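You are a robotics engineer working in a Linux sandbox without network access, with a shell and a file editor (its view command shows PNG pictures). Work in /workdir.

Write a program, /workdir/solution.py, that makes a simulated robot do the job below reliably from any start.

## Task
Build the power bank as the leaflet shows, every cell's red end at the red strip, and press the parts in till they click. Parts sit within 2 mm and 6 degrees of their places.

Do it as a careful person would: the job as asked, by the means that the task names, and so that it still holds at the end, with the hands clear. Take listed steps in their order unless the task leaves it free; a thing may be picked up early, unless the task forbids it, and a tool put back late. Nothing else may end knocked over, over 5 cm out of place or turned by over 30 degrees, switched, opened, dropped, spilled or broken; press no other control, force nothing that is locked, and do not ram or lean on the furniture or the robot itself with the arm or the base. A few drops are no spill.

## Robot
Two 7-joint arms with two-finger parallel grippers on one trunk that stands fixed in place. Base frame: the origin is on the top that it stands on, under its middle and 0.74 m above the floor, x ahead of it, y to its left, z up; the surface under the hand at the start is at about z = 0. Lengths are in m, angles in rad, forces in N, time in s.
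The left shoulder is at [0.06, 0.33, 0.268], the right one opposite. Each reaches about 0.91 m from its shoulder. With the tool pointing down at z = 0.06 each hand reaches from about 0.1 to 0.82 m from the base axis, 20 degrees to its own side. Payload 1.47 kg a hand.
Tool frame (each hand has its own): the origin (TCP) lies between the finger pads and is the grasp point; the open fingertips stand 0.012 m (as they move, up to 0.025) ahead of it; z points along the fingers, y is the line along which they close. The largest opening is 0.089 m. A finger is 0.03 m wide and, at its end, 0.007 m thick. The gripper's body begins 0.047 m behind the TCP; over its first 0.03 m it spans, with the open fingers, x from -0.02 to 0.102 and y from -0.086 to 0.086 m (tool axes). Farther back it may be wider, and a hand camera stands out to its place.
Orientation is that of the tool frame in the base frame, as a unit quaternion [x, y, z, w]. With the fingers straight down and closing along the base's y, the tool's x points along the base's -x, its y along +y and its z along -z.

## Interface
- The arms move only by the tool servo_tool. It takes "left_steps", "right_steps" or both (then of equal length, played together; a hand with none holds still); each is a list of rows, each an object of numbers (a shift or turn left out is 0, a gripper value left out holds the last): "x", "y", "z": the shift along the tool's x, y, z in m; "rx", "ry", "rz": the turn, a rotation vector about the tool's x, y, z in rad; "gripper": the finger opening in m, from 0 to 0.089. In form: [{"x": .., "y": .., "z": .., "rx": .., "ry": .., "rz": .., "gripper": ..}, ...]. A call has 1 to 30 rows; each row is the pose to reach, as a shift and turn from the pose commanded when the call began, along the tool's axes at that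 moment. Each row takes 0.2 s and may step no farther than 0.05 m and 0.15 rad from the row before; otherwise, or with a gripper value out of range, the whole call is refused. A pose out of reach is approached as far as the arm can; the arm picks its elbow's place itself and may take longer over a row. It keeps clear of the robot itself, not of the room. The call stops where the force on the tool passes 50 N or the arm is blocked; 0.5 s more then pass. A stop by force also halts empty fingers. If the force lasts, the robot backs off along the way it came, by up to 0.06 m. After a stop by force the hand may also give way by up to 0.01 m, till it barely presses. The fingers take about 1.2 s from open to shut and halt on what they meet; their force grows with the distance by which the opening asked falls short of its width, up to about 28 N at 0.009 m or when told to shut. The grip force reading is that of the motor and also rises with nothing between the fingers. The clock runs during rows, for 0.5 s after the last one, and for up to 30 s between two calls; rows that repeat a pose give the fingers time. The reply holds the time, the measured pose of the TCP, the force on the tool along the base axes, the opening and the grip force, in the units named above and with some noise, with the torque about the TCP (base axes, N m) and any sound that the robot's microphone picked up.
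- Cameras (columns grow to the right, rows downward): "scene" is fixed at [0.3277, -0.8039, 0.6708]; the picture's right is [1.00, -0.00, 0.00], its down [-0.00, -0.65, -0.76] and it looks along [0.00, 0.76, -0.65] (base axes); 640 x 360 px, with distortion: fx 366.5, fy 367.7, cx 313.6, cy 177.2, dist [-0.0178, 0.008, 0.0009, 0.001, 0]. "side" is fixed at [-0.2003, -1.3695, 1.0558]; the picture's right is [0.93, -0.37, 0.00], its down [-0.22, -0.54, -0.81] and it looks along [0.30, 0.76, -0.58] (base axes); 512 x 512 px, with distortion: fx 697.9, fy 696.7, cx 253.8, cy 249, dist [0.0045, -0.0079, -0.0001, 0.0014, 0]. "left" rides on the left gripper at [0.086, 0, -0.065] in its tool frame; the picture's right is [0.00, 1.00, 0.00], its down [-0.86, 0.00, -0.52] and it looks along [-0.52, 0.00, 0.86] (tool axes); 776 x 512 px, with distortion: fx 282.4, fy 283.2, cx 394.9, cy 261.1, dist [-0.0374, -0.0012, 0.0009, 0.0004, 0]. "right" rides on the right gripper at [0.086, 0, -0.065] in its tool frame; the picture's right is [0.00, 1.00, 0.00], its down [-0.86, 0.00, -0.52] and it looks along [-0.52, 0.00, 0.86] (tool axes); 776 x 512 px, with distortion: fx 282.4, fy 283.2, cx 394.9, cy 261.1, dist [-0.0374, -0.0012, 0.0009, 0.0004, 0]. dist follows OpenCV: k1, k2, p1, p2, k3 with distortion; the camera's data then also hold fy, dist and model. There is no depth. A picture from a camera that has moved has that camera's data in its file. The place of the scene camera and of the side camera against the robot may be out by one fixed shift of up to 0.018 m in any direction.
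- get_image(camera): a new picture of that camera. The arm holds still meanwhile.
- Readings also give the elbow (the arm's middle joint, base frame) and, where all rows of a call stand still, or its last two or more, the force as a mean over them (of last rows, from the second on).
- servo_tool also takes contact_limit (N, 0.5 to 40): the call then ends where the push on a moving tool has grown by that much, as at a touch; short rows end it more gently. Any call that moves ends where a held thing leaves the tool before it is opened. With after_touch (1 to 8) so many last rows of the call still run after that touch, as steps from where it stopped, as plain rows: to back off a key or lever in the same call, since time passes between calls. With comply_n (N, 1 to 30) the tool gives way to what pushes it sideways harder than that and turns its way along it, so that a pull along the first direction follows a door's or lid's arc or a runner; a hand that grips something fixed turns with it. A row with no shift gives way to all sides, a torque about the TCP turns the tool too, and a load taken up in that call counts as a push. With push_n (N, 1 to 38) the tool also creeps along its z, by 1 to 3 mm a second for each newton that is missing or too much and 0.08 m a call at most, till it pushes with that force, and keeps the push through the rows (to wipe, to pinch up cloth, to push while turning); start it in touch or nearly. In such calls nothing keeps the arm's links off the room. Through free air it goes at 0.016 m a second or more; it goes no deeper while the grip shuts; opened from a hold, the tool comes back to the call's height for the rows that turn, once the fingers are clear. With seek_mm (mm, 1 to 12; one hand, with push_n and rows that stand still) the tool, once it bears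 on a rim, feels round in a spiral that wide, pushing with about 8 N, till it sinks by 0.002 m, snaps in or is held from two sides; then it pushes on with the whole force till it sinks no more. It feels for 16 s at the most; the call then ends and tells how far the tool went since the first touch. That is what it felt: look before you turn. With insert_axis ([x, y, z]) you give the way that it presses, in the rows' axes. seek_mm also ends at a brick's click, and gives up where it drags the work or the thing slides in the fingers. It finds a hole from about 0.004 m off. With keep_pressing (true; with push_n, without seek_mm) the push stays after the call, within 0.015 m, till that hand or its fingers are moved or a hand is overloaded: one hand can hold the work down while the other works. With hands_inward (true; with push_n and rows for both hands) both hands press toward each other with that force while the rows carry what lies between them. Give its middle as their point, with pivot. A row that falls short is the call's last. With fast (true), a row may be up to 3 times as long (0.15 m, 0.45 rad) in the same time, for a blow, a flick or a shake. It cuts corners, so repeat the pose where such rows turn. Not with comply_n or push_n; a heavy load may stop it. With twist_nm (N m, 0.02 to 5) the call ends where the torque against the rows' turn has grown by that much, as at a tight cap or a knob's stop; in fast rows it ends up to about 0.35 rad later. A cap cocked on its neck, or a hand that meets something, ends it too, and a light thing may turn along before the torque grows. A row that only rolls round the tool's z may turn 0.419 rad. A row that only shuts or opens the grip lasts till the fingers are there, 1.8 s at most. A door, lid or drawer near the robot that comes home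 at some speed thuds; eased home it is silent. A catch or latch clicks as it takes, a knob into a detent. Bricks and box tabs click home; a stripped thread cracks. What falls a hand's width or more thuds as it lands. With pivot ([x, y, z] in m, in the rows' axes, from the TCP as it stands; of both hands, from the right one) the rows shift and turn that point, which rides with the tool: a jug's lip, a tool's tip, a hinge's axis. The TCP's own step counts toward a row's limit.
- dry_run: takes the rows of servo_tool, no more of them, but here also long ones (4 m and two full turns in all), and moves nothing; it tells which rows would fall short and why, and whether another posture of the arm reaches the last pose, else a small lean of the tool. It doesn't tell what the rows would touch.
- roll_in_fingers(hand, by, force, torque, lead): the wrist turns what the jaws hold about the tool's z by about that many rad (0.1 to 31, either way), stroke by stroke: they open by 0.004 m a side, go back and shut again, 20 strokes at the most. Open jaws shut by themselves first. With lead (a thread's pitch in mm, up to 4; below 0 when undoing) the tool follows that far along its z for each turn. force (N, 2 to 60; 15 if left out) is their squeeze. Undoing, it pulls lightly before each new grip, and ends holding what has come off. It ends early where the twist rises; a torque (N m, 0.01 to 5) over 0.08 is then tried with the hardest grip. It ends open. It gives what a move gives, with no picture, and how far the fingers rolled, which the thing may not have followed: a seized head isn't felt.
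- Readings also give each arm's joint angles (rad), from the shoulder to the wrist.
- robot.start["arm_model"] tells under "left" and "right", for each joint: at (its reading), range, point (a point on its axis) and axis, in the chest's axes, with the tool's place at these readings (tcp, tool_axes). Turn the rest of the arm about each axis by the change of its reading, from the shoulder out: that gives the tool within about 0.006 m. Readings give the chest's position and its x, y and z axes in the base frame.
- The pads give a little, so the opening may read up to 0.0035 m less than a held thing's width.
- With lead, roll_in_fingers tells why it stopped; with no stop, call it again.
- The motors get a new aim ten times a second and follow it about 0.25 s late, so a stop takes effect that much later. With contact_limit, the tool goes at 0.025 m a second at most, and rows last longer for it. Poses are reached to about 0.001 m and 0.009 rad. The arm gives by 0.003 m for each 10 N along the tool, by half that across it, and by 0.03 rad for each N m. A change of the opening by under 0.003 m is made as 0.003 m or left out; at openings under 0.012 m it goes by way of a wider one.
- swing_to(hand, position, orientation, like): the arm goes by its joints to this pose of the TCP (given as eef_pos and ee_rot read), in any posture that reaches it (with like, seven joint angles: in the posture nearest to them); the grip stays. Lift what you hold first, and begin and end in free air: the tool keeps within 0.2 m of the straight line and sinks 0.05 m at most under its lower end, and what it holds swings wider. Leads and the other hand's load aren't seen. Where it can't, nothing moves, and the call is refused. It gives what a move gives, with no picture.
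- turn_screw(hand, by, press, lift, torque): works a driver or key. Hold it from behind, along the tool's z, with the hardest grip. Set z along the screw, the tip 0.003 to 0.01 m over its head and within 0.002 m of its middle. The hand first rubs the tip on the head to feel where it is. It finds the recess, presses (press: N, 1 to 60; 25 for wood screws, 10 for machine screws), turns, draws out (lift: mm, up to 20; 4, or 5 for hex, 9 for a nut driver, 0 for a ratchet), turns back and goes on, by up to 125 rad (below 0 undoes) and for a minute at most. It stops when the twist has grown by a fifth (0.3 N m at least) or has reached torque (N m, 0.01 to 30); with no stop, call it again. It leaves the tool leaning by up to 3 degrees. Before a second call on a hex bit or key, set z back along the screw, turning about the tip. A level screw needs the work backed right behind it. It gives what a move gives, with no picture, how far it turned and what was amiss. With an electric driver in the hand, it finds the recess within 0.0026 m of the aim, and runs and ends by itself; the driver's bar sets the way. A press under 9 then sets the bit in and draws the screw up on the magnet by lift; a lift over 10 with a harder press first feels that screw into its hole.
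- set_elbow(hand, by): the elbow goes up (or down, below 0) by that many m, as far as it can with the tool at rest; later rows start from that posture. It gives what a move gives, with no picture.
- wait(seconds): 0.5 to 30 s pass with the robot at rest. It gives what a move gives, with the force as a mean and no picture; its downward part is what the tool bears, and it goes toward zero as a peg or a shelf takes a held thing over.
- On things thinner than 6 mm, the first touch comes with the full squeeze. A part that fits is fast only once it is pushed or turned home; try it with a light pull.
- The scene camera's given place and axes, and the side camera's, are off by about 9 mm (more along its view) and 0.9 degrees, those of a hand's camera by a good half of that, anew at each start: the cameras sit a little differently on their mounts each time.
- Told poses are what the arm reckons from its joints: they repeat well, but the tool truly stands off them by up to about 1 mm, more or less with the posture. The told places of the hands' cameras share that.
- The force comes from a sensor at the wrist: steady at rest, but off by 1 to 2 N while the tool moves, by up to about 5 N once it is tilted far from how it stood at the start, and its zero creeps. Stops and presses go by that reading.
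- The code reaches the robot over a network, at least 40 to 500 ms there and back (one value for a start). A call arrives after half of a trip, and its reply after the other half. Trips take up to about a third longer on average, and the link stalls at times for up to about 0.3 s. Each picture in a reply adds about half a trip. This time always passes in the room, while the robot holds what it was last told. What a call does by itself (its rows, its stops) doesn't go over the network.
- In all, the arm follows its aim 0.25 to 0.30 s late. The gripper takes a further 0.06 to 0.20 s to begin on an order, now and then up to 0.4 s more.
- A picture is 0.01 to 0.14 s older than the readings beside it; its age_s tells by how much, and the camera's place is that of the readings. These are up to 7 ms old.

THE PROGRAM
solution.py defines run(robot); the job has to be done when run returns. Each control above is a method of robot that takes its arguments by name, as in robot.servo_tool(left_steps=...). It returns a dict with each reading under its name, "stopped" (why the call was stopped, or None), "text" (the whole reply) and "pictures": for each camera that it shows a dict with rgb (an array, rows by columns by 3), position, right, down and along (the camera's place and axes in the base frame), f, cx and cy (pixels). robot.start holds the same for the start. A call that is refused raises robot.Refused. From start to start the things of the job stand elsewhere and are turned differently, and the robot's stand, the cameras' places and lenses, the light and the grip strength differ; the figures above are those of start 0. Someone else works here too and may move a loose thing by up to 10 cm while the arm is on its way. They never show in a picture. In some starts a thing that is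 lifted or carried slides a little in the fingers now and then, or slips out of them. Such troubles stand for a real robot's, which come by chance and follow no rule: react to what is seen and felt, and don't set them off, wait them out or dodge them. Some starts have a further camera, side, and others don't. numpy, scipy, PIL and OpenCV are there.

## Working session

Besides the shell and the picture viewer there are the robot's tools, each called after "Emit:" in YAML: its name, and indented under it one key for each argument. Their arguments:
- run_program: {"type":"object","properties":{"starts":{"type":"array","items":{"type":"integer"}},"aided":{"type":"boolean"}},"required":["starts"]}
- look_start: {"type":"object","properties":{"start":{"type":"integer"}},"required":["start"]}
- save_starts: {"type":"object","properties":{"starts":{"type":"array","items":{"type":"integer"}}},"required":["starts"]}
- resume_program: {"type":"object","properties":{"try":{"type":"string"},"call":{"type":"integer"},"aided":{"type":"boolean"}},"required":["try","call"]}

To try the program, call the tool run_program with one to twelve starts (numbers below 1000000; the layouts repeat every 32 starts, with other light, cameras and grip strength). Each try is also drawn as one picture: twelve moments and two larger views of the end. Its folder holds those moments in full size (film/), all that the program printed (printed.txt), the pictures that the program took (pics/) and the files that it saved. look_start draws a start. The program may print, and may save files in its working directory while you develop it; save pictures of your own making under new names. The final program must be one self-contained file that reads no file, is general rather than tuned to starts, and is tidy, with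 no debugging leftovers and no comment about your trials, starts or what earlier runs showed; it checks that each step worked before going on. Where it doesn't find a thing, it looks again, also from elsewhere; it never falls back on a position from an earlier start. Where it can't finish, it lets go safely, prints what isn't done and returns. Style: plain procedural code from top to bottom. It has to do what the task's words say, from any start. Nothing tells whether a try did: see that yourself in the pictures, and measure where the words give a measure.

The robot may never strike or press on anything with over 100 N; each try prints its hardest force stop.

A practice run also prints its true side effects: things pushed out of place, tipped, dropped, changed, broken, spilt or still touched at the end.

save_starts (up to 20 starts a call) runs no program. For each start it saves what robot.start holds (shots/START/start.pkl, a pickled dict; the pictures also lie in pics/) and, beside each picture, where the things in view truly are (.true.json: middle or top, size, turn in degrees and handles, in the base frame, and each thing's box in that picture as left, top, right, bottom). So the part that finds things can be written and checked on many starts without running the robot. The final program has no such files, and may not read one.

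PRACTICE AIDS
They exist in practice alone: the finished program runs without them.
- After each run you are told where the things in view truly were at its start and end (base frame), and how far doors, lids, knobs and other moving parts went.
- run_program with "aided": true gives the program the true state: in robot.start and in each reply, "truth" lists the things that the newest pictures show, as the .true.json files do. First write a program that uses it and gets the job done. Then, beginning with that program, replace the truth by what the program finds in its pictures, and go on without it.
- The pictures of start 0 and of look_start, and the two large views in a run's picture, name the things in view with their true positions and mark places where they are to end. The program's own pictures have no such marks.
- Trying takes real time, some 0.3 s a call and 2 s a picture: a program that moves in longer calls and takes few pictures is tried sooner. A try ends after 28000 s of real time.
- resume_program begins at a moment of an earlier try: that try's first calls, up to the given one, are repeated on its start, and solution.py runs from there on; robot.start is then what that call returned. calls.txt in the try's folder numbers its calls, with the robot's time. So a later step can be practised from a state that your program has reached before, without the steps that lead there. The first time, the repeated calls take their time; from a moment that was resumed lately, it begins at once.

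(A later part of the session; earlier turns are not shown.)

```bash
cd /workdir; cat src/b_arm.py src/c_see.py
```

```text
# ---------------------------------------------------------------- arms

def other_hand(hand):
    return HANDS[hand == "left"]


def measured(hand):
    reply = world["reply"]
    return pose(reply[hand + "_eef_pos"], Rotation.from_quat(reply[hand + "_ee_rot"]).as_rotvec())


def opening(hand):
    return world["reply"][hand + "_opening"]


def gripping(hand):
    return opening(hand) > 1.5 * MM and world["reply"][hand + "_gripper_force"] > 5


def force_on(hand):
    return np.array(world["reply"][hand + "_wrist_force"])


def tip_reach(gap):
    """How far the fingertips stand ahead of the TCP at this opening."""
    return np.interp(gap / MM, [0, 8, 20, 30, 40, 60, 75, 89], [24.5, 25.3, 25.3, 25.1, 24.2, 21.2, 17.2, 12.2]) * MM


def rows_for(hand, poses, gap):
    back, rows, turn = inverse(world["aim"][hand]), [], np.zeros(3)
    for goal in poses:
        step = back @ goal
        short = turn_of(step)
        turn = short if np.linalg.norm(short - turn) < np.pi else short * (1 - 2 * np.pi / np.linalg.norm(short))
        rows.append(dict(zip(("x", "y", "z", "rx", "ry", "rz"), map(float, np.r_[step[:3, 3], turn]))))
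        if gap is not None:
            rows[-1]["gripper"] = float(gap)
    return {hand + "_steps": rows}


def listen(text):
    """Counts the clicks of the part at hand, and the parts built in earlier that pop out again."""
    for sound in text.partition("heard:")[2].split("\n")[0].split(","):
        if "snap" in sound:
            world["clicks"] += 1
        elif "pop" in sound and world["clicks"]:
            world["clicks"] -= 1
        elif "pop" in sound:
            world["popped"] += 1


def play(hand, poses, gap=None, **options):
    """Runs the tool through the poses; tells whether it arrived at the last one."""
    for first in range(0, len(poses), 30):
        chunk = poses[first:first + 30]
        reply = world["reply"] = world["robot"].servo_tool(**rows_for(hand, chunk, gap), **options)
        listen(reply["text"])
        goal, now = chunk[-1], measured(hand)
        miss = np.r_[now[:3, 3] - goal[:3, 3], turn_of(now @ inverse(goal))]
        # Rows count from the commanded pose: small misses are joint steps; large ones and stops have moved that pose.
        large = (np.abs(miss) > [1.5 * MM] * 3 + [0.015] * 3) | bool(reply["stopped"])
        taken = np.where(large, miss, 0.2 * miss)
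        aim = pose(turn=taken[3:]) @ goal
        aim[:3, 3] = goal[:3, 3] + taken[:3]
        world["aim"][hand] = aim
        if gripping(hand) or "left the tool" in reply["text"]:
            world["last hold"][hand] = now
        note_move(hand, miss, reply, options)
        if reply["stopped"] or "out of reach" in reply["text"]:
            return False
    return True


def straight(start, goal, step=0.04):
    shift, turn = goal[:3, 3] - start[:3, 3], turn_of(inverse(start) @ goal)
    count = int(max(np.linalg.norm(shift) / step, np.linalg.norm(turn) / 0.13)) + 1
    return [pose(shift * k / count) @ start @ pose(turn=turn * k / count) for k in range(1, count + 1)]


def can_reach(hand, poses):
    few = poses[::-1][::(len(poses) + 29) // 30][::-1]
    return "every row is in reach" in world["robot"].dry_run(**rows_for(hand, few, None))["text"]


def move(hand, goal, step=0.04, gap=None, **options):
    return play(hand, straight(world["aim"][hand], goal, step), gap, **options)


def rise(hand, height, step=0.03):
    aim = world["aim"][hand]
    return aim[2, 3] > height - 0.004 or move(hand, raised(aim, height - aim[2, 3]), step)


def give_way(hand, free, bearable):
    """Moves a little aside if the tool leans on something sideways; free is its force reading in the air."""
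    sideways = (force_on(hand) - free) * (1, 1, 0)
    load = np.linalg.norm(sideways)
    if load > bearable:
        move(hand, pose(sideways / load * np.clip(0.15 * load, 0.7, 1.8) * MM) @ world["aim"][hand])


def set_fingers(hand, gap):
    play(hand, [world["aim"][hand]], gap)
    return opening(hand)


def to_polar(hand, tool, posture):
    """Radius, bearing, height, heading against the bearing and lean of a tool pose, seen from the shoulder."""
    out = tool[:2, 3] - SHOULDER[hand]
    bearing = np.arctan2(out[1], out[0])
    axis = flat(0, 0, 0, -bearing)[:3, :3] @ tool[:3, 2]
    lean = np.cross([0, 0, -1], axis) / np.sinc(np.arccos(np.clip(-axis[2], -1, 1)) / np.pi)
    twist = yaw_of(pose(turn=-lean) @ flat(0, 0, 0, -bearing) @ tool)
    middle = -2.4 * posture
    return np.array([np.hypot(*out), bearing, tool[2, 3], middle + wrap(twist - middle), lean[0], lean[1]])


def from_polar(hand, radius, bearing, height, twist, lean_aside=0.0, lean_in=0.0):
    place = flat(*SHOULDER[hand], height, bearing) @ pose((radius, 0, 0), (lean_aside, lean_in, 0))
    return place @ pointing_down(0, 0, 0, twist)


def suits(hand, tool, posture):
    """Posture 0 is the usual one; with the wrist flipped to either side (1, -1) the tool gets nearer the arm's foot."""
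    radius, bearing, _, twist, _, lean_in = to_polar(hand, tool, posture)
    if posture == 0:
        return radius + 0.2 * min(lean_in, 0.1) >= 0.23 and abs(twist) <= 2.55
    return radius <= 0.48 and -4.85 <= twist * posture <= 0.15 and abs(bearing - 1.95 * posture) <= 2.6


def posture_for(hand, tools):
    side = 1 if to_polar(hand, tools[0], 0)[3] < 0 else -1
    for posture in (world["posture"][hand], 0, side, -side):
        if all(suits(hand, tool, posture) for tool in tools):
            return posture
    return None


def arc(hand, goal, start=None):
    """A way round the arm's own foot that keeps back from the leaflet while the tool turns."""
    start, front = world["aim"][hand] if start is None else start, world["front"]
    inner = [pose((min(front - tool[0, 3], 0), 0, 0)) @ tool for tool in (start, goal)]
    first, last = (to_polar(hand, tool, world["posture"][hand]) for tool in inner)
    change = last - first
    length = np.linalg.norm([change[0], change[1] * max(first[0], last[0]), change[2]])
    turn = max(abs(change[1] + change[3]) + np.linalg.norm(change[4:]), abs(change[1]))
    count = int(max(length / 0.034, turn / 0.12)) + 1
    poses = straight(start, inner[0], 0.03)
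    for k in range(1, count + 1):
        point = first + change * k / count
        point[0] = min(point[0], (front - SHOULDER[hand][0]) / max(np.cos(point[1]), 0.1))
        poses += straight(poses[-1], from_polar(hand, *point), 0.045)
    return poses + straight(poses[-1], goal, 0.03)


def way_to(hand, goal, start=None):
    start = world["aim"][hand] if start is None else start
    return straight(start, goal, 0.03) if distance(start, goal) < 0.11 else arc(hand, goal, start)


def swing(hand, tool, posture):
    _, bearing, _, twist, _, _ = to_polar(hand, tool, posture)
    if posture == 0:
        like = np.array([bearing, -0.5, 0, 2.4, 0, 1.0, -twist])
    else:
        like = np.array([bearing - 1.95 * posture, 0.37, 2.27 * posture, 2.05, 2.6 * posture, -0.89, -2.6 * posture - twist])
    like[::2] *= -OUTER_SIDE[hand]
    try:
        world["reply"] = world["robot"].swing_to(hand=hand, position=tool[:3, 3].tolist(), like=like.tolist(),
                                                 orientation=Rotation.from_matrix(tool[:3, :3]).as_quat().tolist())
    except world["robot"].Refused:
        note("!! swing refused")
        return
    world["aim"][hand], world["posture"][hand] = measured(hand) if world["reply"]["stopped"] else tool, posture
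    note_swing(hand, like, tool)


def change_posture(hand, posture):
    station = from_polar(hand, 0.40, 0.7 * OUTER_SIDE[hand], 0.30, 0.0, lean_in=-0.5)
    play(hand, arc(hand, station))
    if posture and world["posture"][hand]:
        swing(hand, station, 0)
    swing(hand, station, posture)


def park(hand):
    if not world["parked"][hand]:
        rest = from_polar(hand, 0.36, 1.45 * OUTER_SIDE[hand], 0.22, 0.0, lean_in=0.35)
        rise(hand, TRAVEL_HEIGHT)
        if not can_reach(hand, arc(hand, rest)):
            change_posture(hand, 0)
        play(hand, arc(hand, rest))
        world["parked"][hand] = True


def travel(hand, goal, gap=None, posture=None):
    """Takes the empty hand over the things on the table to a pose above them; tells whether it got there."""
    park(other_hand(hand))
    world["parked"][hand] = False
    if posture is None:
        posture = posture_for(hand, [goal]) or 0
    rise(hand, min(TRAVEL_HEIGHT, goal[2, 3]))
    if posture == world["posture"][hand] and can_reach(hand, way_to(hand, goal)):
        return play(hand, way_to(hand, goal), gap)
    rise(hand, TRAVEL_HEIGHT)
    change_posture(hand, posture)
    return can_reach(hand, arc(hand, goal)) and play(hand, arc(hand, goal), gap)


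def start_up(robot):
    world.update({"robot": robot, "reply": robot.start, "clicks": 0, "popped": 0, "front": 0.40, "located": None,
                  "mount": {hand: np.zeros(6) for hand in HANDS}})
    world.update({key: {} for key in ("aim", "posture", "parked", "case", "mean case", "sighted", "last hold", "holds", "holders")})
    world.update({key: [] for key in ("loose", "built", "ruled out", "put aside")})
    for hand in HANDS:
        world["aim"][hand], world["posture"][hand], world["parked"][hand] = measured(hand), 0, False
        swing(hand, from_polar(hand, 0.33, 0.3 * OUTER_SIDE[hand], 0.32, 0.0), 0)


# ---------------------------------------------------------------- pictures

# Hue and its tolerance in degrees, least and most saturation, least and most brightness against the table.
PAINTS = {
    "red": (355, 13, 0.33, 2, 0.15, 9),
    "orange": (18, 14, 0.3, 2, 0.2, 9),
    "wood": (32, 12, 0.2, 0.62, 0.2, 9),
    "yellow": (51, 11, 0.35, 2, 0.3, 9),
    "green": (147, 25, 0.25, 2, 0.2, 9),
    "purple": (265, 25, 0.38, 2, 0.15, 9),
    "navy": (226, 11, 0.35, 2, 0.1, 0.65),
    "blue": (205, 13, 0.35, 2, 0.3, 9),
    "white": (0, 999, -1, 0.35, 0.5, 9),
    "grey": (0, 999, -1, 0.32, 0.18, 9),
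    "dark": (0, 999, -1, 0.4, -1, 0.6),
}


def share_of(paint, colours):
    """How much each pixel looks like the paint, from 0 to 1."""
    middle, tolerance, *limits = PAINTS[paint]
    hue, saturation, brightness = cv2.split(cv2.cvtColor(colours, cv2.COLOR_RGB2HSV))
    margins = [(tolerance - np.abs((hue - middle + 180) % 360 - 180)) / (0.6 * tolerance),
               (saturation - limits[0]) / 0.15, (limits[1] - saturation) / 0.15,
               (brightness - limits[2]) / 0.15, (limits[3] - brightness) / 0.15]
    return np.clip(np.min(margins, axis=0) + 0.5, 0, 1)


def take_view(hand):
    picture = world["robot"].get_image(camera=hand)["pictures"][hand]
    told = np.eye(4)
    told[:3] = np.column_stack([picture[key] for key in ("right", "down", "along", "position")])
    return {"hand": hand, "rgb": picture["rgb"], "told": told, "tool": measured(hand), "gap": opening(hand),
            "focal": np.array([picture["f"], picture["fy"]]), "centre": np.array([picture["cx"], picture["cy"]]),
            "dist": np.array(picture["dist"], float)}


def colours_of(view):
    return view["rgb"].astype(np.float32) / world["table colour"][view["hand"]]


def camera_of(view):
    mount = world["mount"][view["hand"]]
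    return view["told"] @ pose(mount[:3], mount[3:])


def project(view, points, camera=None):
    local = apply(inverse(camera_of(view) if camera is None else camera), points)
    x, y = (np.clip(local[..., k] / np.maximum(local[..., 2], 1e-4), -1.8, 1.8) for k in (0, 1))
    k1, k2, p1, p2, k3 = view["dist"]
    square = x * x + y * y
    gain = 1 + square * (k1 + square * (k2 + square * k3))
    bent = np.stack([x * gain + 2 * p1 * x * y + p2 * (square + 2 * x * x),
                     y * gain + 2 * p2 * x * y + p1 * (square + 2 * y * y)], -1)
    return bent * view["focal"] + view["centre"]


def sample(image, pixels):
    return cv2.remap(image, pixels.astype(np.float32), None, cv2.INTER_LINEAR)


def blot(mask, view, points):
    cv2.fillConvexPoly(mask, cv2.convexHull(np.round(project(view, points)).astype(np.int32)), 0)


def unhidden(view, margin=1.5 * MM):
    """1 where the picture shows the room, 0 where it shows the gripper."""
    mask = np.ones(view["rgb"].shape[:2], np.float32)
    inner, tip, wide = view["gap"] / 2 - margin, tip_reach(view["gap"]) + margin, 0.015 + margin
    for side in (-1, 1):
        outer = inner + 2 * margin
        finger = np.r_[corners((-wide, wide), (side * inner, side * (outer + 0.008)), [tip]),
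                       corners((-wide, wide), (side * inner, side * (outer + 0.014)), [tip - 0.04])]
        knuckle = corners((-wide, wide), (side * inner, side * (outer + 0.03)), (tip - 0.036, tip - 0.07))
        blot(mask, view, apply(view["tool"], finger))
        blot(mask, view, apply(view["tool"], knuckle))
    blot(mask, view, apply(view["tool"], corners([0.03], (-0.07, 0, 0.07), (-0.044 + margin, -0.07))))
    return mask


def grid(frame, half_size, step):
    xs, ys = (np.arange(-round(half / step), round(half / step) + 1) * step for half in half_size)
    return apply(frame, np.stack([*np.meshgrid(xs, ys), np.zeros((len(ys), len(xs)))], -1))


def table_colour(views):
    """The table is grey and fills most of the working area: that gives a camera's colour cast and brightness."""
    points = grid(flat(0.28, 0, 0, 0), (0.2, 0.5), 0.008)
    pixels = [sample(view["rgb"], project(view, points))[sample(unhidden(view, 0.008), project(view, points)) > 0.9]
              for view in views]
    logs = np.log(np.concatenate(pixels) + 1.0)
    logs = logs[logs.min(1) > np.log(45)]
    tint = logs - logs.mean(1, keepdims=True)
    cast = np.zeros(3)
    for tolerance in (0.25, 0.12, 0.06):
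        near = np.abs(tint - cast).max(1) < tolerance
        cast = np.median(tint[near], axis=0)
    return np.exp(cast + np.median(logs[near].mean(1))).astype(np.float32)


def paint_maps(views, points, paints):
    """The share of each paint at the points, as a mean over the views that counts near and steep ones most."""
    sums, total = np.zeros((len(paints), *points.shape[:2]), np.float32), 1e-3
    for view in views:
        pixels, offset = project(view, points), camera_of(view)[:3, 3] - points
        weight = sample(unhidden(view, 0.004), pixels) * (offset[..., 2] / (offset ** 2).sum(-1)) ** 2
        colours = sample(colours_of(view), pixels)
        sums += [weight * share_of(paint, colours) for paint in paints]
        total = total + weight
    return (sums / total).astype(np.float32)


def top_view_kernel(thing, paint, yaw, extent):
    """Weights that give the paint's mean share on the thing, turned by the yaw, less its share round it."""
    local = grid(flat(0, 0, 0, -yaw), (extent, extent), thing["grain"] * MM)[..., :2] / MM
    box = lambda half, centre: np.clip((half - np.abs(local - centre)) / thing["grain"] + 0.5, 0, 1).prod(-1)
    shape = np.zeros(local.shape[:2])
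    for patch_paint, half, centre in thing["top view"]:
        shape += box(half, centre) * ((patch_paint == paint) - shape)
    rest = box(np.add(thing["half size"], 8), 0) - shape
    thin = min(thing["half size"]) < 3
    return (shape / shape.sum() - (1.8 if thin else 1) * rest / rest.sum()).astype(np.float32)


def find(name, views, middle, half_size, count=1, taken=(), yaws=None):
    """Slides and turns the thing's top view over an area; gives its likeliest poses outside the things already taken."""
    thing = THINGS[name]
    step, extent = thing["grain"] * MM, (np.hypot(*thing["half size"]) + 12) * MM
    paints = sorted({patch[0] for patch in thing["top view"]} & set(PAINTS))
    points = grid(flat(*middle, 0, 0), np.add(half_size, extent), step)
    if yaws is None:
        yaws = np.linspace(0, 2 * np.pi, 8 * int(np.clip(0.5 * extent / step, 4, 15)), endpoint=False)
        yaws = yaws[:len(yaws) // 2] if "alike" in thing else yaws
    best, best_rest = np.full(points.shape[:2], -9.0), np.zeros((*points.shape[:2], 2))
    for height in thing["heights"]:
        maps = paint_maps(views, points + (0, 0, (height - thing.get("below", 0)) * MM), paints)
        for yaw in yaws:
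            score = np.mean([cv2.filter2D(shares, -1, top_view_kernel(thing, paint, yaw, extent), borderType=cv2.BORDER_CONSTANT)
                             for paint, shares in zip(paints, maps)], axis=0)
            best_rest[score > best] = height * MM, yaw
            best = np.maximum(best, score)
    best[(np.abs(points[..., :2] - middle) > half_size).any(-1)] = -9
    found, taken = [], list(taken)
    while len(found) < count:
        for other, place in taken:
            best[(np.abs(apply(inverse(place), points)[..., :2]) / MM < np.add(THINGS[other]["half size"], 6)).all(-1)] = -9
        at = np.unravel_index(best.argmax(), best.shape)
        if best[at] < thing["least score"]:
            break
        found.append(flat(*points[at][:2], *best_rest[at]))
        note_score(name, best[at], found[-1])
        taken = [(name, found[-1])]
    return found
```

```bash
cd /workdir; cat src/d_case.py src/e_fit.py src/e_loc.py
```

```text
# ---------------------------------------------------------------- the case

# Printed marks on the case's floor and the screws of its jig, in mm in the case's frame.
MARKS = ([("plus", x, 22, 14.3) for x in BAYS] + [("minus", x, -22, 14.3) for x in BAYS]
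         + [("screw", x, y, 12.3) for x in (-60, 60) for y in (-51, 51)])
MARK_PLACES = np.array([mark[1:] for mark in MARKS]) * MM


def sight_marks(view, case, reach, clear):
    """Looks for the marks near where this pose of the case has them; gives their numbers and pixels."""
    step = 0.4 * MM
    plane = raised(case, 0.015)
    points = grid(plane, (0.125, 0.08), step)
    pixels = project(view, points)
    logs, seen = np.log(sample(colours_of(view), pixels) + 0.06), sample(clear, pixels)
    x, y = np.abs(grid(np.eye(4), (5.6 * MM, 5.6 * MM), step)[..., :2] / MM).transpose(2, 0, 1)
    stroke = np.clip(np.minimum(4.1 - x, 1.1 - y) / 0.4 + 0.5, 0, 1)
    looks = {"plus": (logs[..., 0] - logs[..., 1], np.maximum(stroke, stroke.T)),
             "minus": (logs.mean(-1), stroke[6:-6]),
             "screw": (logs[..., 2], np.clip((3.5 - np.hypot(x, y)) / 0.4 + 0.5, 0, 1))}
    matches = {}
    for kind, (channel, shape) in looks.items():
        shape = cv2.GaussianBlur(shape.astype(np.float32), (0, 0), 1.0)
        match = np.nan_to_num(cv2.matchTemplate(channel, shape, cv2.TM_CCOEFF_NORMED))
        match = np.pad(match, [(size // 2, size // 2) for size in shape.shape])
        matches[kind] = np.clip(match, 0, 1) * (cv2.erode(seen, np.ones((21, 21))) > 0.9)
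    eye = apply(inverse(plane), camera_of(view)[:3, 3])
    rays = MARK_PLACES - [0, 0, 0.015] - eye
    expected = np.round((eye - rays * eye[2] / rays[:, 2:])[:, 1::-1] / step).astype(int) + np.array(seen.shape) // 2
    window = lambda image, at, half: image[at[0] - half:at[0] + half + 1, at[1] - half:at[1] + half + 1]
    peak = lambda image: np.array(np.unravel_index(image.argmax(), image.shape)) - image.shape[0] // 2
    votes = {kind: cv2.dilate(match ** 4, np.ones((7, 7))) + 0.1 * match ** 4 for kind, match in matches.items()}
    expected += peak(sum(window(votes[mark[0]], at, int(reach / step)) for mark, at in zip(MARKS, expected)))
    numbers, places = [], []
    for number, (mark, at) in enumerate(zip(MARKS, expected)):
        near = window(matches[mark[0]], at + peak(window(matches[mark[0]], at, 7)), 1)
        if near[1, 1] > 0.78 and near[1, 1] == near.max() and near.min() > 0:
            at = at + peak(window(matches[mark[0]], at, 7))
            fine = [0.5 * (a - c) / (a - 2 * b + c - 1e-9) for a, b, c in (near[1], near[:, 1])]
            numbers.append(number)
            places.append(points[at[0], at[1]] + plane[:3, :2] @ fine * step)
    return numbers, project(view, np.reshape(places, (-1, 3)))


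def fit_case(view, case, reach, clear=None):
    """The pose of the case as this one view has it, and the marks that agree with it."""
    clear = unhidden(view) if clear is None else clear
    numbers, pixels = sight_marks(view, case, reach, clear)
    moved = lambda change: case @ pose(change[:3], change[3:])
    misses = lambda change: project(view, apply(moved(change), MARK_PLACES[numbers])) - pixels
    doubt = np.array([2, 2, 0.12, 0.4, 0.4, 2.5]) * reach
    change = least_squares(lambda x: np.r_[misses(x).ravel() / 0.3, x / doubt], np.zeros(6), loss="soft_l1", x_scale=doubt).x
    good = np.linalg.norm(misses(change), axis=1) < 1.2
    return moved(change), np.array(numbers, int)[good], pixels[good]


def calibrate(hand, sightings, case):
    """Solves for the camera's true place on its mount and for the case; each view may be a little off besides."""
    def misses(x):
        places, result = apply(flat(x[6], x[7], 0, x[8]), MARK_PLACES), [x[:3] / 0.01, x[3:6] / 0.01]
        for (view, numbers, pixels), slack in zip(sightings, x[9:].reshape(-1, 6)):
            camera = view["told"] @ pose(x[:3] + slack[:3], x[3:6] + slack[3:])
            result += [(project(view, places[numbers], camera) - pixels).ravel() / 0.2, slack[:3] / 0.0004, slack[3:] / 0.001]
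        return np.concatenate(result)

    first = np.r_[world["mount"][hand], case[:2, 3], yaw_of(case), np.zeros(6 * len(sightings))]
    x = least_squares(misses, first, loss="soft_l1", x_scale=MM).x
    world["mount"][hand] = x[:6]
    return flat(x[6], x[7], 0, x[8])


# ---------------------------------------------------------------- fine places of the parts

def cell_edges(eye):
    """A cell's flanks as seen from the eye, its far end and the border of its red end."""
    toward = np.arctan2(eye[0], eye[2])
    spread = np.arccos(min(CELL_RADIUS / np.hypot(eye[0], eye[2]), 1))
    outward = lambda angle: np.array([np.sin(angle), 0, np.cos(angle)])
    edges = [("green", CELL_RADIUS * outward(toward + side * spread) + (0, y, 0), outward(toward + side * spread))
             for side in (-1, 1) for y in np.linspace(-29, 21, 14)]
    for angle in toward + np.linspace(-0.8, 0.8, 6):
        edges.append(("red", CELL_RADIUS * outward(angle) + (0, 24.1, 0), (0, -1, 0)))
        edges.append(("green", CELL_RADIUS * outward(angle) + (0, -32.5, 0), (0, -1, 0)))
    return edges


def rim_edges(name):
    edges = []
    for tint, half, centre in THINGS[name]["rims"]:
        for axis in (0, 1):
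            along = half[1 - axis] - min(1.5, 0.5 * half[1 - axis])
            for side in (-1, 1):
                for offset in np.linspace(-along, along, int(np.clip(along, 4, 14))):
                    point, normal = np.r_[centre, 0.0], np.zeros(3)
                    point[axis] += side * half[axis]
                    point[1 - axis] += offset
                    normal[axis] = side
                    edges.append((tint, point, normal))
    return edges


def contrast(colours, tints, pixels, normals):
    """How much more of its tint each edge point has a pixel inside than a pixel outside."""
    inside, outside = (sample(colours, pixels + side * normals) for side in (-1, 1))
    return ((inside - outside) * tints).sum(-1) / ((inside + outside).mean(-1) + 0.25)


def fit_edges(name, views, guess, frame, search, doubt, margin=1.5 * MM):
    """Moves the part from the guess till its edges lie on those in the views.

    search and doubt give, for shifts and turns about the frame's axes, how far to try and how far the guess
    may be off. Gives the pose and the share of the edge points in sight that agree with it.
    """
    moved = lambda change: frame @ pose(change[:3], change[3:6]) @ inverse(frame) @ guess
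    seen = []
    for view in views:
        eye = apply(inverse(guess), camera_of(view)[:3, 3]) / MM
        tints, points, normals = zip(*(cell_edges(eye) if name == "cell" else rim_edges(name)))
        points, normals = np.array(points) * MM, np.array(normals, float)
        pixels, ahead = (project(view, apply(guess, points + shift * normals)) for shift in (0, MM))
        along = np.cross(normals, [0, 0, 1]) if name != "cell" else np.where(normals[:, 1:2] == 0, [0, 1, 0], np.cross(points, [0, 1, 0]) * 100)
        tangent = project(view, apply(guess, points + MM * along)) - pixels
        across = tangent[:, ::-1] * [1, -1] / np.linalg.norm(tangent, axis=1, keepdims=True)
        across *= np.sign((across * (ahead - pixels)).sum(1, keepdims=True))
        clear = sample(unhidden(view, margin), pixels[None])[0] > 0.99
        if clear.any():
            colours = cv2.GaussianBlur(colours_of(view), (0, 0), 0.6)
            seen.append((view, colours, np.array([TINTS[tint] for tint in tints])[clear], points[clear], across[clear]))
    if not seen:
        return guess, 0.0

    lever = max(THINGS[name]["half size"]) * MM
    steps = [0.8 * MM] * 3 + [0.8 * MM / lever] * 3
    ranges = [np.arange(-int(span / step), int(span / step) + 1) * step for span, step in zip(search, steps)]
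    changes = np.stack(np.meshgrid(*ranges), -1).reshape(-1, 6)
    turns = Rotation.from_rotvec(changes[:, 3:]).as_matrix()
    score = -0.02 * ((changes / np.maximum(doubt, search)) ** 2).sum(1)
    for view, colours, tints, points, across in seen:
        tried = apply(inverse(frame) @ guess, points) @ turns.transpose(0, 2, 1) + changes[:, None, :3]
        score += np.tanh(contrast(colours, tints, project(view, apply(frame, tried)), 1.3 * across) / 0.2).sum(1) / 3
    change = changes[score.argmax()]

    # Further unknowns: how far blur moves all edges outward, and a shift of each view but the last,
    # as the arm's own errors change with its pose.
    offsets = np.arange(-3, 3.01, 0.25)
    unknowns = np.r_[change, np.zeros(1 + 3 * len(seen))]
    scale = np.r_[doubt, 1.0, np.full(3 * len(seen) - 3, 0.15 * MM), np.full(3, 1e-6)]
    edge_pixels = lambda x: [project(view, apply(moved(x), points) + slack)
                             for (view, _, _, points, _), slack in zip(seen, x[7:].reshape(-1, 3))]
    for _ in range(2):
        targets = []
        for pixels, (_, colours, tints, _, across) in zip(edge_pixels(unknowns), seen):
            profile = contrast(colours, tints, pixels + offsets[:, None, None] * across, across)
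            strength = profile.max(0)
            crest = np.maximum(profile - 0.7 * strength, 0) + 1e-9
            sharp = (strength > 0.04) & (np.abs(offsets[profile.argmax(0)]) < 3)
            targets.append(((pixels * across).sum(1) + offsets @ crest / crest.sum(0), sharp))
        misses = lambda x: np.concatenate([((pixels * sight[4]).sum(1) + x[6] - target)[sharp]
                                           for pixels, sight, (target, sharp) in zip(edge_pixels(x), seen, targets)])
        unknowns = least_squares(lambda x: np.r_[misses(x) / 1.2, x / scale], unknowns, loss="soft_l1", x_scale=scale).x
    note_fit(name, seen, targets, moved(unknowns))
    return moved(unknowns), (np.abs(misses(unknowns)) < 1.3).sum() / sum(len(sharp) for _, sharp in targets)


def fit_resting(name, views, guess, heights):
    half_size, loosely = THINGS[name]["half size"], name in ("cell", "cover")
    tilt, lengthwise = 0.015 if loosely else 0.003, (16 if half_size[0] > 80 else 6) * MM
    search = [lengthwise, 6 * MM, 0, 0, 0, 3 / max(half_size)]
    doubt = np.array([lengthwise, 6 * MM, (3 if loosely else 1.5) * MM, tilt, 1e-4 if name == "cell" else tilt, 0.2])
    guesses = [flat(*guess[:2, 3], height * MM, yaw_of(guess)) for height in heights]
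    place, support = max((fit_edges(name, views, guess, guess, search, doubt) for guess in guesses), key=lambda fit: fit[1])
    return flat(*place[:3, 3], yaw_of(place)), support


# ---------------------------------------------------------------- parts that lie any way up

FACES = [(axis, side) for axis in range(3) for side in (-1, 1)]


def spread(half, most):
    count = int(np.clip(half / 2.5, 1, most))
    return ((np.arange(count) + 0.5) / count * 2 - 1) * half


def painted_points(name):
    """Points on the part's faces: their places, normals and paints."""
    boxes, found = THINGS[name]["body"], []
    for number, (paint, half, centre) in enumerate(boxes):
        for axis, side in () if not paint else FACES if half[2] else FACES[-1:]:
            offsets = [[side * size] if k == axis else spread(size, 5) for k, size in enumerate(half)]
            for point in corners(*offsets) + centre:
                inside = lambda others, slack: any((np.abs(point - middle) < np.add(size, slack)).all() for _, size, middle in others)
                if not (inside(boxes[number + 1:], 0.05) or inside(boxes[:1], -0.15)):
                    found.append((point * MM, np.eye(3)[axis] * side, paint))
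    return map(np.array, zip(*found))


def outline_points(name):
    """Points on the part's edges, and the normals of the two faces that meet there."""
    _, half, centre = THINGS[name]["body"][0]
    found = []
    for first, second in itertools.combinations(FACES, 2):
        if first[0] != second[0]:
            normals = [np.eye(3)[axis] * side for axis, side in (first, second)]
            along = 3 - first[0] - second[0]
            found += [((centre + sum(normals) * half + np.eye(3)[along] * offset) * MM, *normals) for offset in spread(half[along], 9)]
    return map(np.array, zip(*found))


def likeness_of(name, views, width):
    """Gives a function that rates poses of the part by the paints on its faces and the contrast across its outline.

    With a width of 1 mm for that outline any clear contrast counts alike; with less, the strongest counts most.
    """
    points, normals, paints = painted_points(name)
    rim, first, second = outline_points(name)
    kinds, shift = list(dict.fromkeys(paints)), (first + second) * width * MM
    layers = []
    for view in views:
        colours = cv2.GaussianBlur(colours_of(view), (0, 0), 0.8 * width)
        shares = [np.abs(kind.startswith("not ") - share_of(kind.replace("not ", ""), colours)).astype(np.float32) for kind in kinds]
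        layers.append((np.log(colours + 0.1), unhidden(view, 0.003), shares))

    def likeness(places):
        sums, weights = np.zeros((2, len(places), len(kinds) + 2))
        for view, (logs, clear, shares) in zip(views, layers):
            eye, turns = apply_each(inverse(places), camera_of(view)[:3, 3]), places[:, :3, :3]
            if name == "cell":
                spins = Rotation.from_rotvec(np.arctan2(eye[:, :1], eye[:, 2:]) * (0, 1, 0)).as_matrix()
                turns, eye = turns @ spins, (eye[:, None] @ spins)[:, 0]
            seen = lambda local: project(view, local @ turns.transpose(0, 2, 1) + places[:, None, :3, 3])
            for k, kind in enumerate(kinds):
                pixels = seen(points[paints == kind])
                facing = eye @ normals[paints == kind].T / np.linalg.norm(eye, axis=1, keepdims=True)
                weight = np.maximum(facing - 0.15, 0) * sample(clear, pixels)
                sums[:, k] += (weight * sample(shares[k], pixels)).sum(1)
                weights[:, k] += weight.sum(1)
            inner, outer = seen(rim - shift), seen(rim + shift)
            weight = ((eye @ first.T - (rim * first).sum(1)) * (eye @ second.T - (rim * second).sum(1)) < 0) * sample(clear, outer)
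            step = ((sample(logs, inner) - sample(logs, outer)) ** 2).sum(-1)
            sums[:, -2] += (weight * (step / (step + 0.02) if width == 1 else np.tanh(np.sqrt(step) / 0.6))).sum(1)
            sums[:, -1] += (weight * (sample(shares[0], inner) - sample(shares[0], outer))).sum(1)
            weights[:, -2:] += weight.sum(1, keepdims=True)
        weights[:, -2:] = np.maximum(weights[:, -2:], 0.8 * len(rim))
        means = (sums + 0.15) / (weights + 0.5)
        telling = THINGS[name].get("telling", 0) * (np.minimum(means[:, -3], 1.5 * means[:, 0]) - 0.3)
        return 0.25 * means[:, :-2].mean(1) + 0.1 * means[:, 0] + 0.45 * means[:, -2] + 0.2 * means[:, -1] + telling

    return likeness


def doubt_of(name, near):
    """Gives a function that tells how unlikely poses are: inside something, in mid-air, askew, or where grips met nothing."""
    _, half, centre = THINGS[name]["body"][0]
    inner, things, step = np.maximum(np.subtract(half, 2.5), 0), known_things(), 0.004
    core = (corners(*[np.linspace(-size, size, 1 + int(size > 0) + 3 * int(size > 20)) for size in inner]) + centre) * MM
    on_map = lambda points: np.clip((points[..., :2] - near[:2, 3]) / step + 50, 0, 100)
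    tops, others = np.zeros((101, 101), np.float32), obstacles((name, near))
    np.maximum.at(tops, tuple(np.round(on_map(others)).astype(int).T[::-1]), others[:, 2])
    tops = cv2.dilate(tops, np.ones((5, 5)))

    def doubt(places):
        points = core @ places[:, :3, :3].transpose(0, 2, 1) + places[:, None, :3, 3]
        within = (points[..., 2] < 0) | ~on_bench(points, 0.012)
        for other, place in things:
            _, size, middle = THINGS[other]["body"][0]
            within |= (np.abs(apply(inverse(place), points) / MM - middle) < np.add(size, 1)).all(-1)
        afloat = np.clip((points[..., 2] - sample(tops, on_map(points))).min(1) - 0.008, 0, 0.015)
        askew = np.minimum(np.arccos(np.abs(places[:, 2, :3]).max(1).clip(0, 1)), 0.3) * (name != "cell")
        apart = [np.maximum(np.abs(apply_each(inverse(places), tips) / MM - centre) - half, 0) for tips in world["empty"]]
        empty = sum(np.exp(-np.square(way / 30).sum(1)) for way in apart)
        return 0.6 * within.mean(1) + 5 * afloat + 0.17 * askew + 0.045 * np.minimum(empty, 2)

    return doubt


def first_guesses(name, views, near, half, paint, count, random):
    """Poses that put this paint of the part where the views show such paint next to an edge."""
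    points, _, paints = painted_points(name)
    spots = np.concatenate([grid(flat(*near[:2, 3], height * MM, 0), (half, half), 2.5 * MM) for height in range(3, 46, 6)])
    evidence, total = 0, 0.5
    for view in views:
        colours = cv2.GaussianBlur(colours_of(view), (0, 0), 0.8)
        step = cv2.morphologyEx(np.log(colours + 0.1), cv2.MORPH_GRADIENT, np.ones((5, 5))).max(-1)
        pixels, clear = project(view, spots), unhidden(view, 0.003)
        evidence += sample((share_of(paint, colours) * step / (step + 0.15) * clear).astype(np.float32), pixels)
        total += sample(clear, pixels)
    spots, odds = spots.reshape(-1, 3), (evidence / total).ravel().astype(float) ** 6 + 1e-12
    odds *= on_bench(spots, 0.02) + 1e-9
    for other, place in known_things():
        _, size, centre = THINGS[other]["body"][0]
        odds[(np.abs(apply(inverse(place), spots) / MM - centre) < np.add(size, 5)).all(-1)] *= 1e-3
    odds /= 1 + (np.linalg.norm(spots[:, :2] - near[:2, 3], axis=1) / 0.06) ** 2
    upward = np.array(THINGS[name]["body"][0][1])[[2, 2, 1, 1, 0, 0]]
    rests = np.array([(0, 0, 0), (2, 0, 0), (1, 0, 0), (-1, 0, 0), (0, 1, 0), (0, -1, 0)]) * np.pi / 2
    likely = (upward < 15) / upward * [2, 1, 1, 1, 1, 1]
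    yaws = yaw_of(near) + random.normal(size=(count, 1)) * random.choice([0.25, 2], (count, 1))
    turns = (Rotation.from_rotvec(random.normal(size=(count, 3)) * 0.1) * Rotation.from_rotvec(yaws * (0, 0, 1))
             * Rotation.from_rotvec(random.choice(rests, count, p=likely / likely.sum())))
    return many_poses(random.choice(spots, count, p=odds / odds.sum()) - turns.apply(random.choice(points[paints == paint], count)), turns)


def many_poses(places, turns):
    poses = np.tile(np.eye(4), (len(places), 1, 1))
    poses[:, :3, :3], poses[:, :3, 3] = turns.as_matrix(), places
    return poses


def improve(name, places, merit, stages, random):
    """Lets the best poses try random changes, stage by stage fewer poses and smaller changes."""
    _, size, centre = THINGS[name]["body"][0]
    levers = np.sqrt(np.sum(np.square(size)) - np.square(size))
    rate = lambda poses: np.concatenate([merit(some) for some in np.array_split(poses, len(poses) // 300 + 1)])
    scores = rate(places)
    for keep, brood, rounds, step in stages:
        best = np.argsort(-scores)[:keep]
        places, scores = places[best], scores[best]
        for _ in range(rounds):
            change = random.standard_t(3, (keep * brood, 6)) * step * (random.random((keep * brood, 6)) < 0.5)
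            turns = Rotation.from_rotvec(change[:, 3:] / levers)
            shifts = change[:, :3] * np.maximum(np.divide(size, 25), 1) + centre - turns.apply(centre)
            tried = np.repeat(places, brood, 0) @ many_poses(shifts * MM, turns)
            rated = rate(tried).reshape(keep, brood)
            better = rated.max(1) > scores
            places[better] = tried.reshape(keep, brood, 4, 4)[np.arange(keep), rated.argmax(1)][better]
            scores = np.maximum(scores, rated.max(1))
    return places[scores.argmax()], scores.max()


def locate(name, views, near, half):
    """Searches round a pose for a part that may lie any way up; gives its best pose and how good that is."""
    random, doubt = np.random.default_rng(len(views)), doubt_of(name, near)
    coarse, fine = likeness_of(name, views, 1), likeness_of(name, views, 0.6)
    way = lambda poses: 0.5 * np.linalg.norm(poses[..., :2, 3] - near[:2, 3], axis=-1)
    stages, found = ((800, 2, 5, 3), (200, 4, 10, 2.5), (40, 12, 12, 1.5), (6, 50, 10, 0.7)), []
    for paint, _, _ in (THINGS[name]["body"][0], THINGS[name]["body"][-1]):
        guesses = np.r_[first_guesses(name, views, near, half, paint, 8000, random), [near] * 10]
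        found.append(improve(name, guesses, lambda poses: coarse(poses) - doubt(poses) - way(poses), stages, random))
    place, score = max(found, key=lambda one: one[1])
    stages = ((8, 40, 12, 0.7), (2, 100, 10, 0.3))
    return improve(name, np.array([place] * 8), lambda poses: fine(poses) - doubt(poses), stages, random)[0], score + way(place)


def roughness(views, place, side):
    """How rough this side of a strip looks along its middle; 1 is between plain and set with contacts, or unseen."""
    face = place @ pose((0, side * 2 * MM, -8.5 * MM), (-side * np.pi / 2, 0, 0))
    points, found = grid(face, (0.075, 0.004), 0.5 * MM), [(0.3, 1.0)]
    for view in views:
        eye, pixels = apply(inverse(face), camera_of(view)[:3, 3]), project(view, points)
        clear = sample(unhidden(view, 0.006), pixels) > 0.99
        logs = np.log(sample(colours_of(view), pixels).mean(-1) + 0.1)
        if clear.mean() > 0.5:
            found.append((eye[2] / np.linalg.norm(eye), np.abs(logs - cv2.blur(logs, (15, 1)))[clear].mean() / 0.02))
    return max(found)[1]


def way_round(name, place, views, before, turns=None):
    """Of the poses that look alike: an upright one, or else the one that is least turned from the pose before."""
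    thing = THINGS[name]
    if name == "cell":
        return place @ pose(turn=(0, np.arctan2(place[2, 0], place[2, 2]), 0))

    def doubt(other):
        rough = np.clip(roughness(views, other, thing["contacts"]), 0.6, 2) if "contacts" in thing else 0
        return 4 * (other[2, 2] < 0.8) + np.linalg.norm(turn_of(inverse(before) @ other)) - 4 * rough

    return min((turned(name, place, turn) for turn in turns or ALIKE_TURNS[:thing.get("alike", 1)]), key=doubt)


def fit_upright(name, views, place):
    """Fits the rims of a part that is about upright; if it stands in a slot, it seemed higher than it is."""
    thing = THINGS[name]
    thin, long = np.argsort(thing["half size"])
    if not upright(place, 0.5 if thing["half size"][thin] < 3 else 0.07):
        return place, 0.0
    unrolled = place @ pose(turn=np.eye(3)[long] * np.arctan2(place[2, thin], place[2, 2]) * (long - thin))
    lever = thing["half size"][long]
    search, doubt = np.array([[6 * MM, 6 * MM, 0, 0, 0, 3 / lever], [6 * MM, 6 * MM, 1.5 * MM, 1e-4, 1e-4, 0.2]])
    search[long], doubt[3 + thin] = max(lever / 5, 6) * MM, 0.015
    guesses = [raised(unrolled, -depth * MM) for depth in range(-2, int(thing["depth"]), 3)]
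    fine, support = max((fit_edges(name, views, guess, guess, search, doubt) for guess in guesses), key=lambda fit: fit[1])
    note_close(name, 0, [(fine, support)])
    return flat(*fine[:3, 3], yaw_of(fine)) if upright(fine, 1.5 / lever) else fine, support
```

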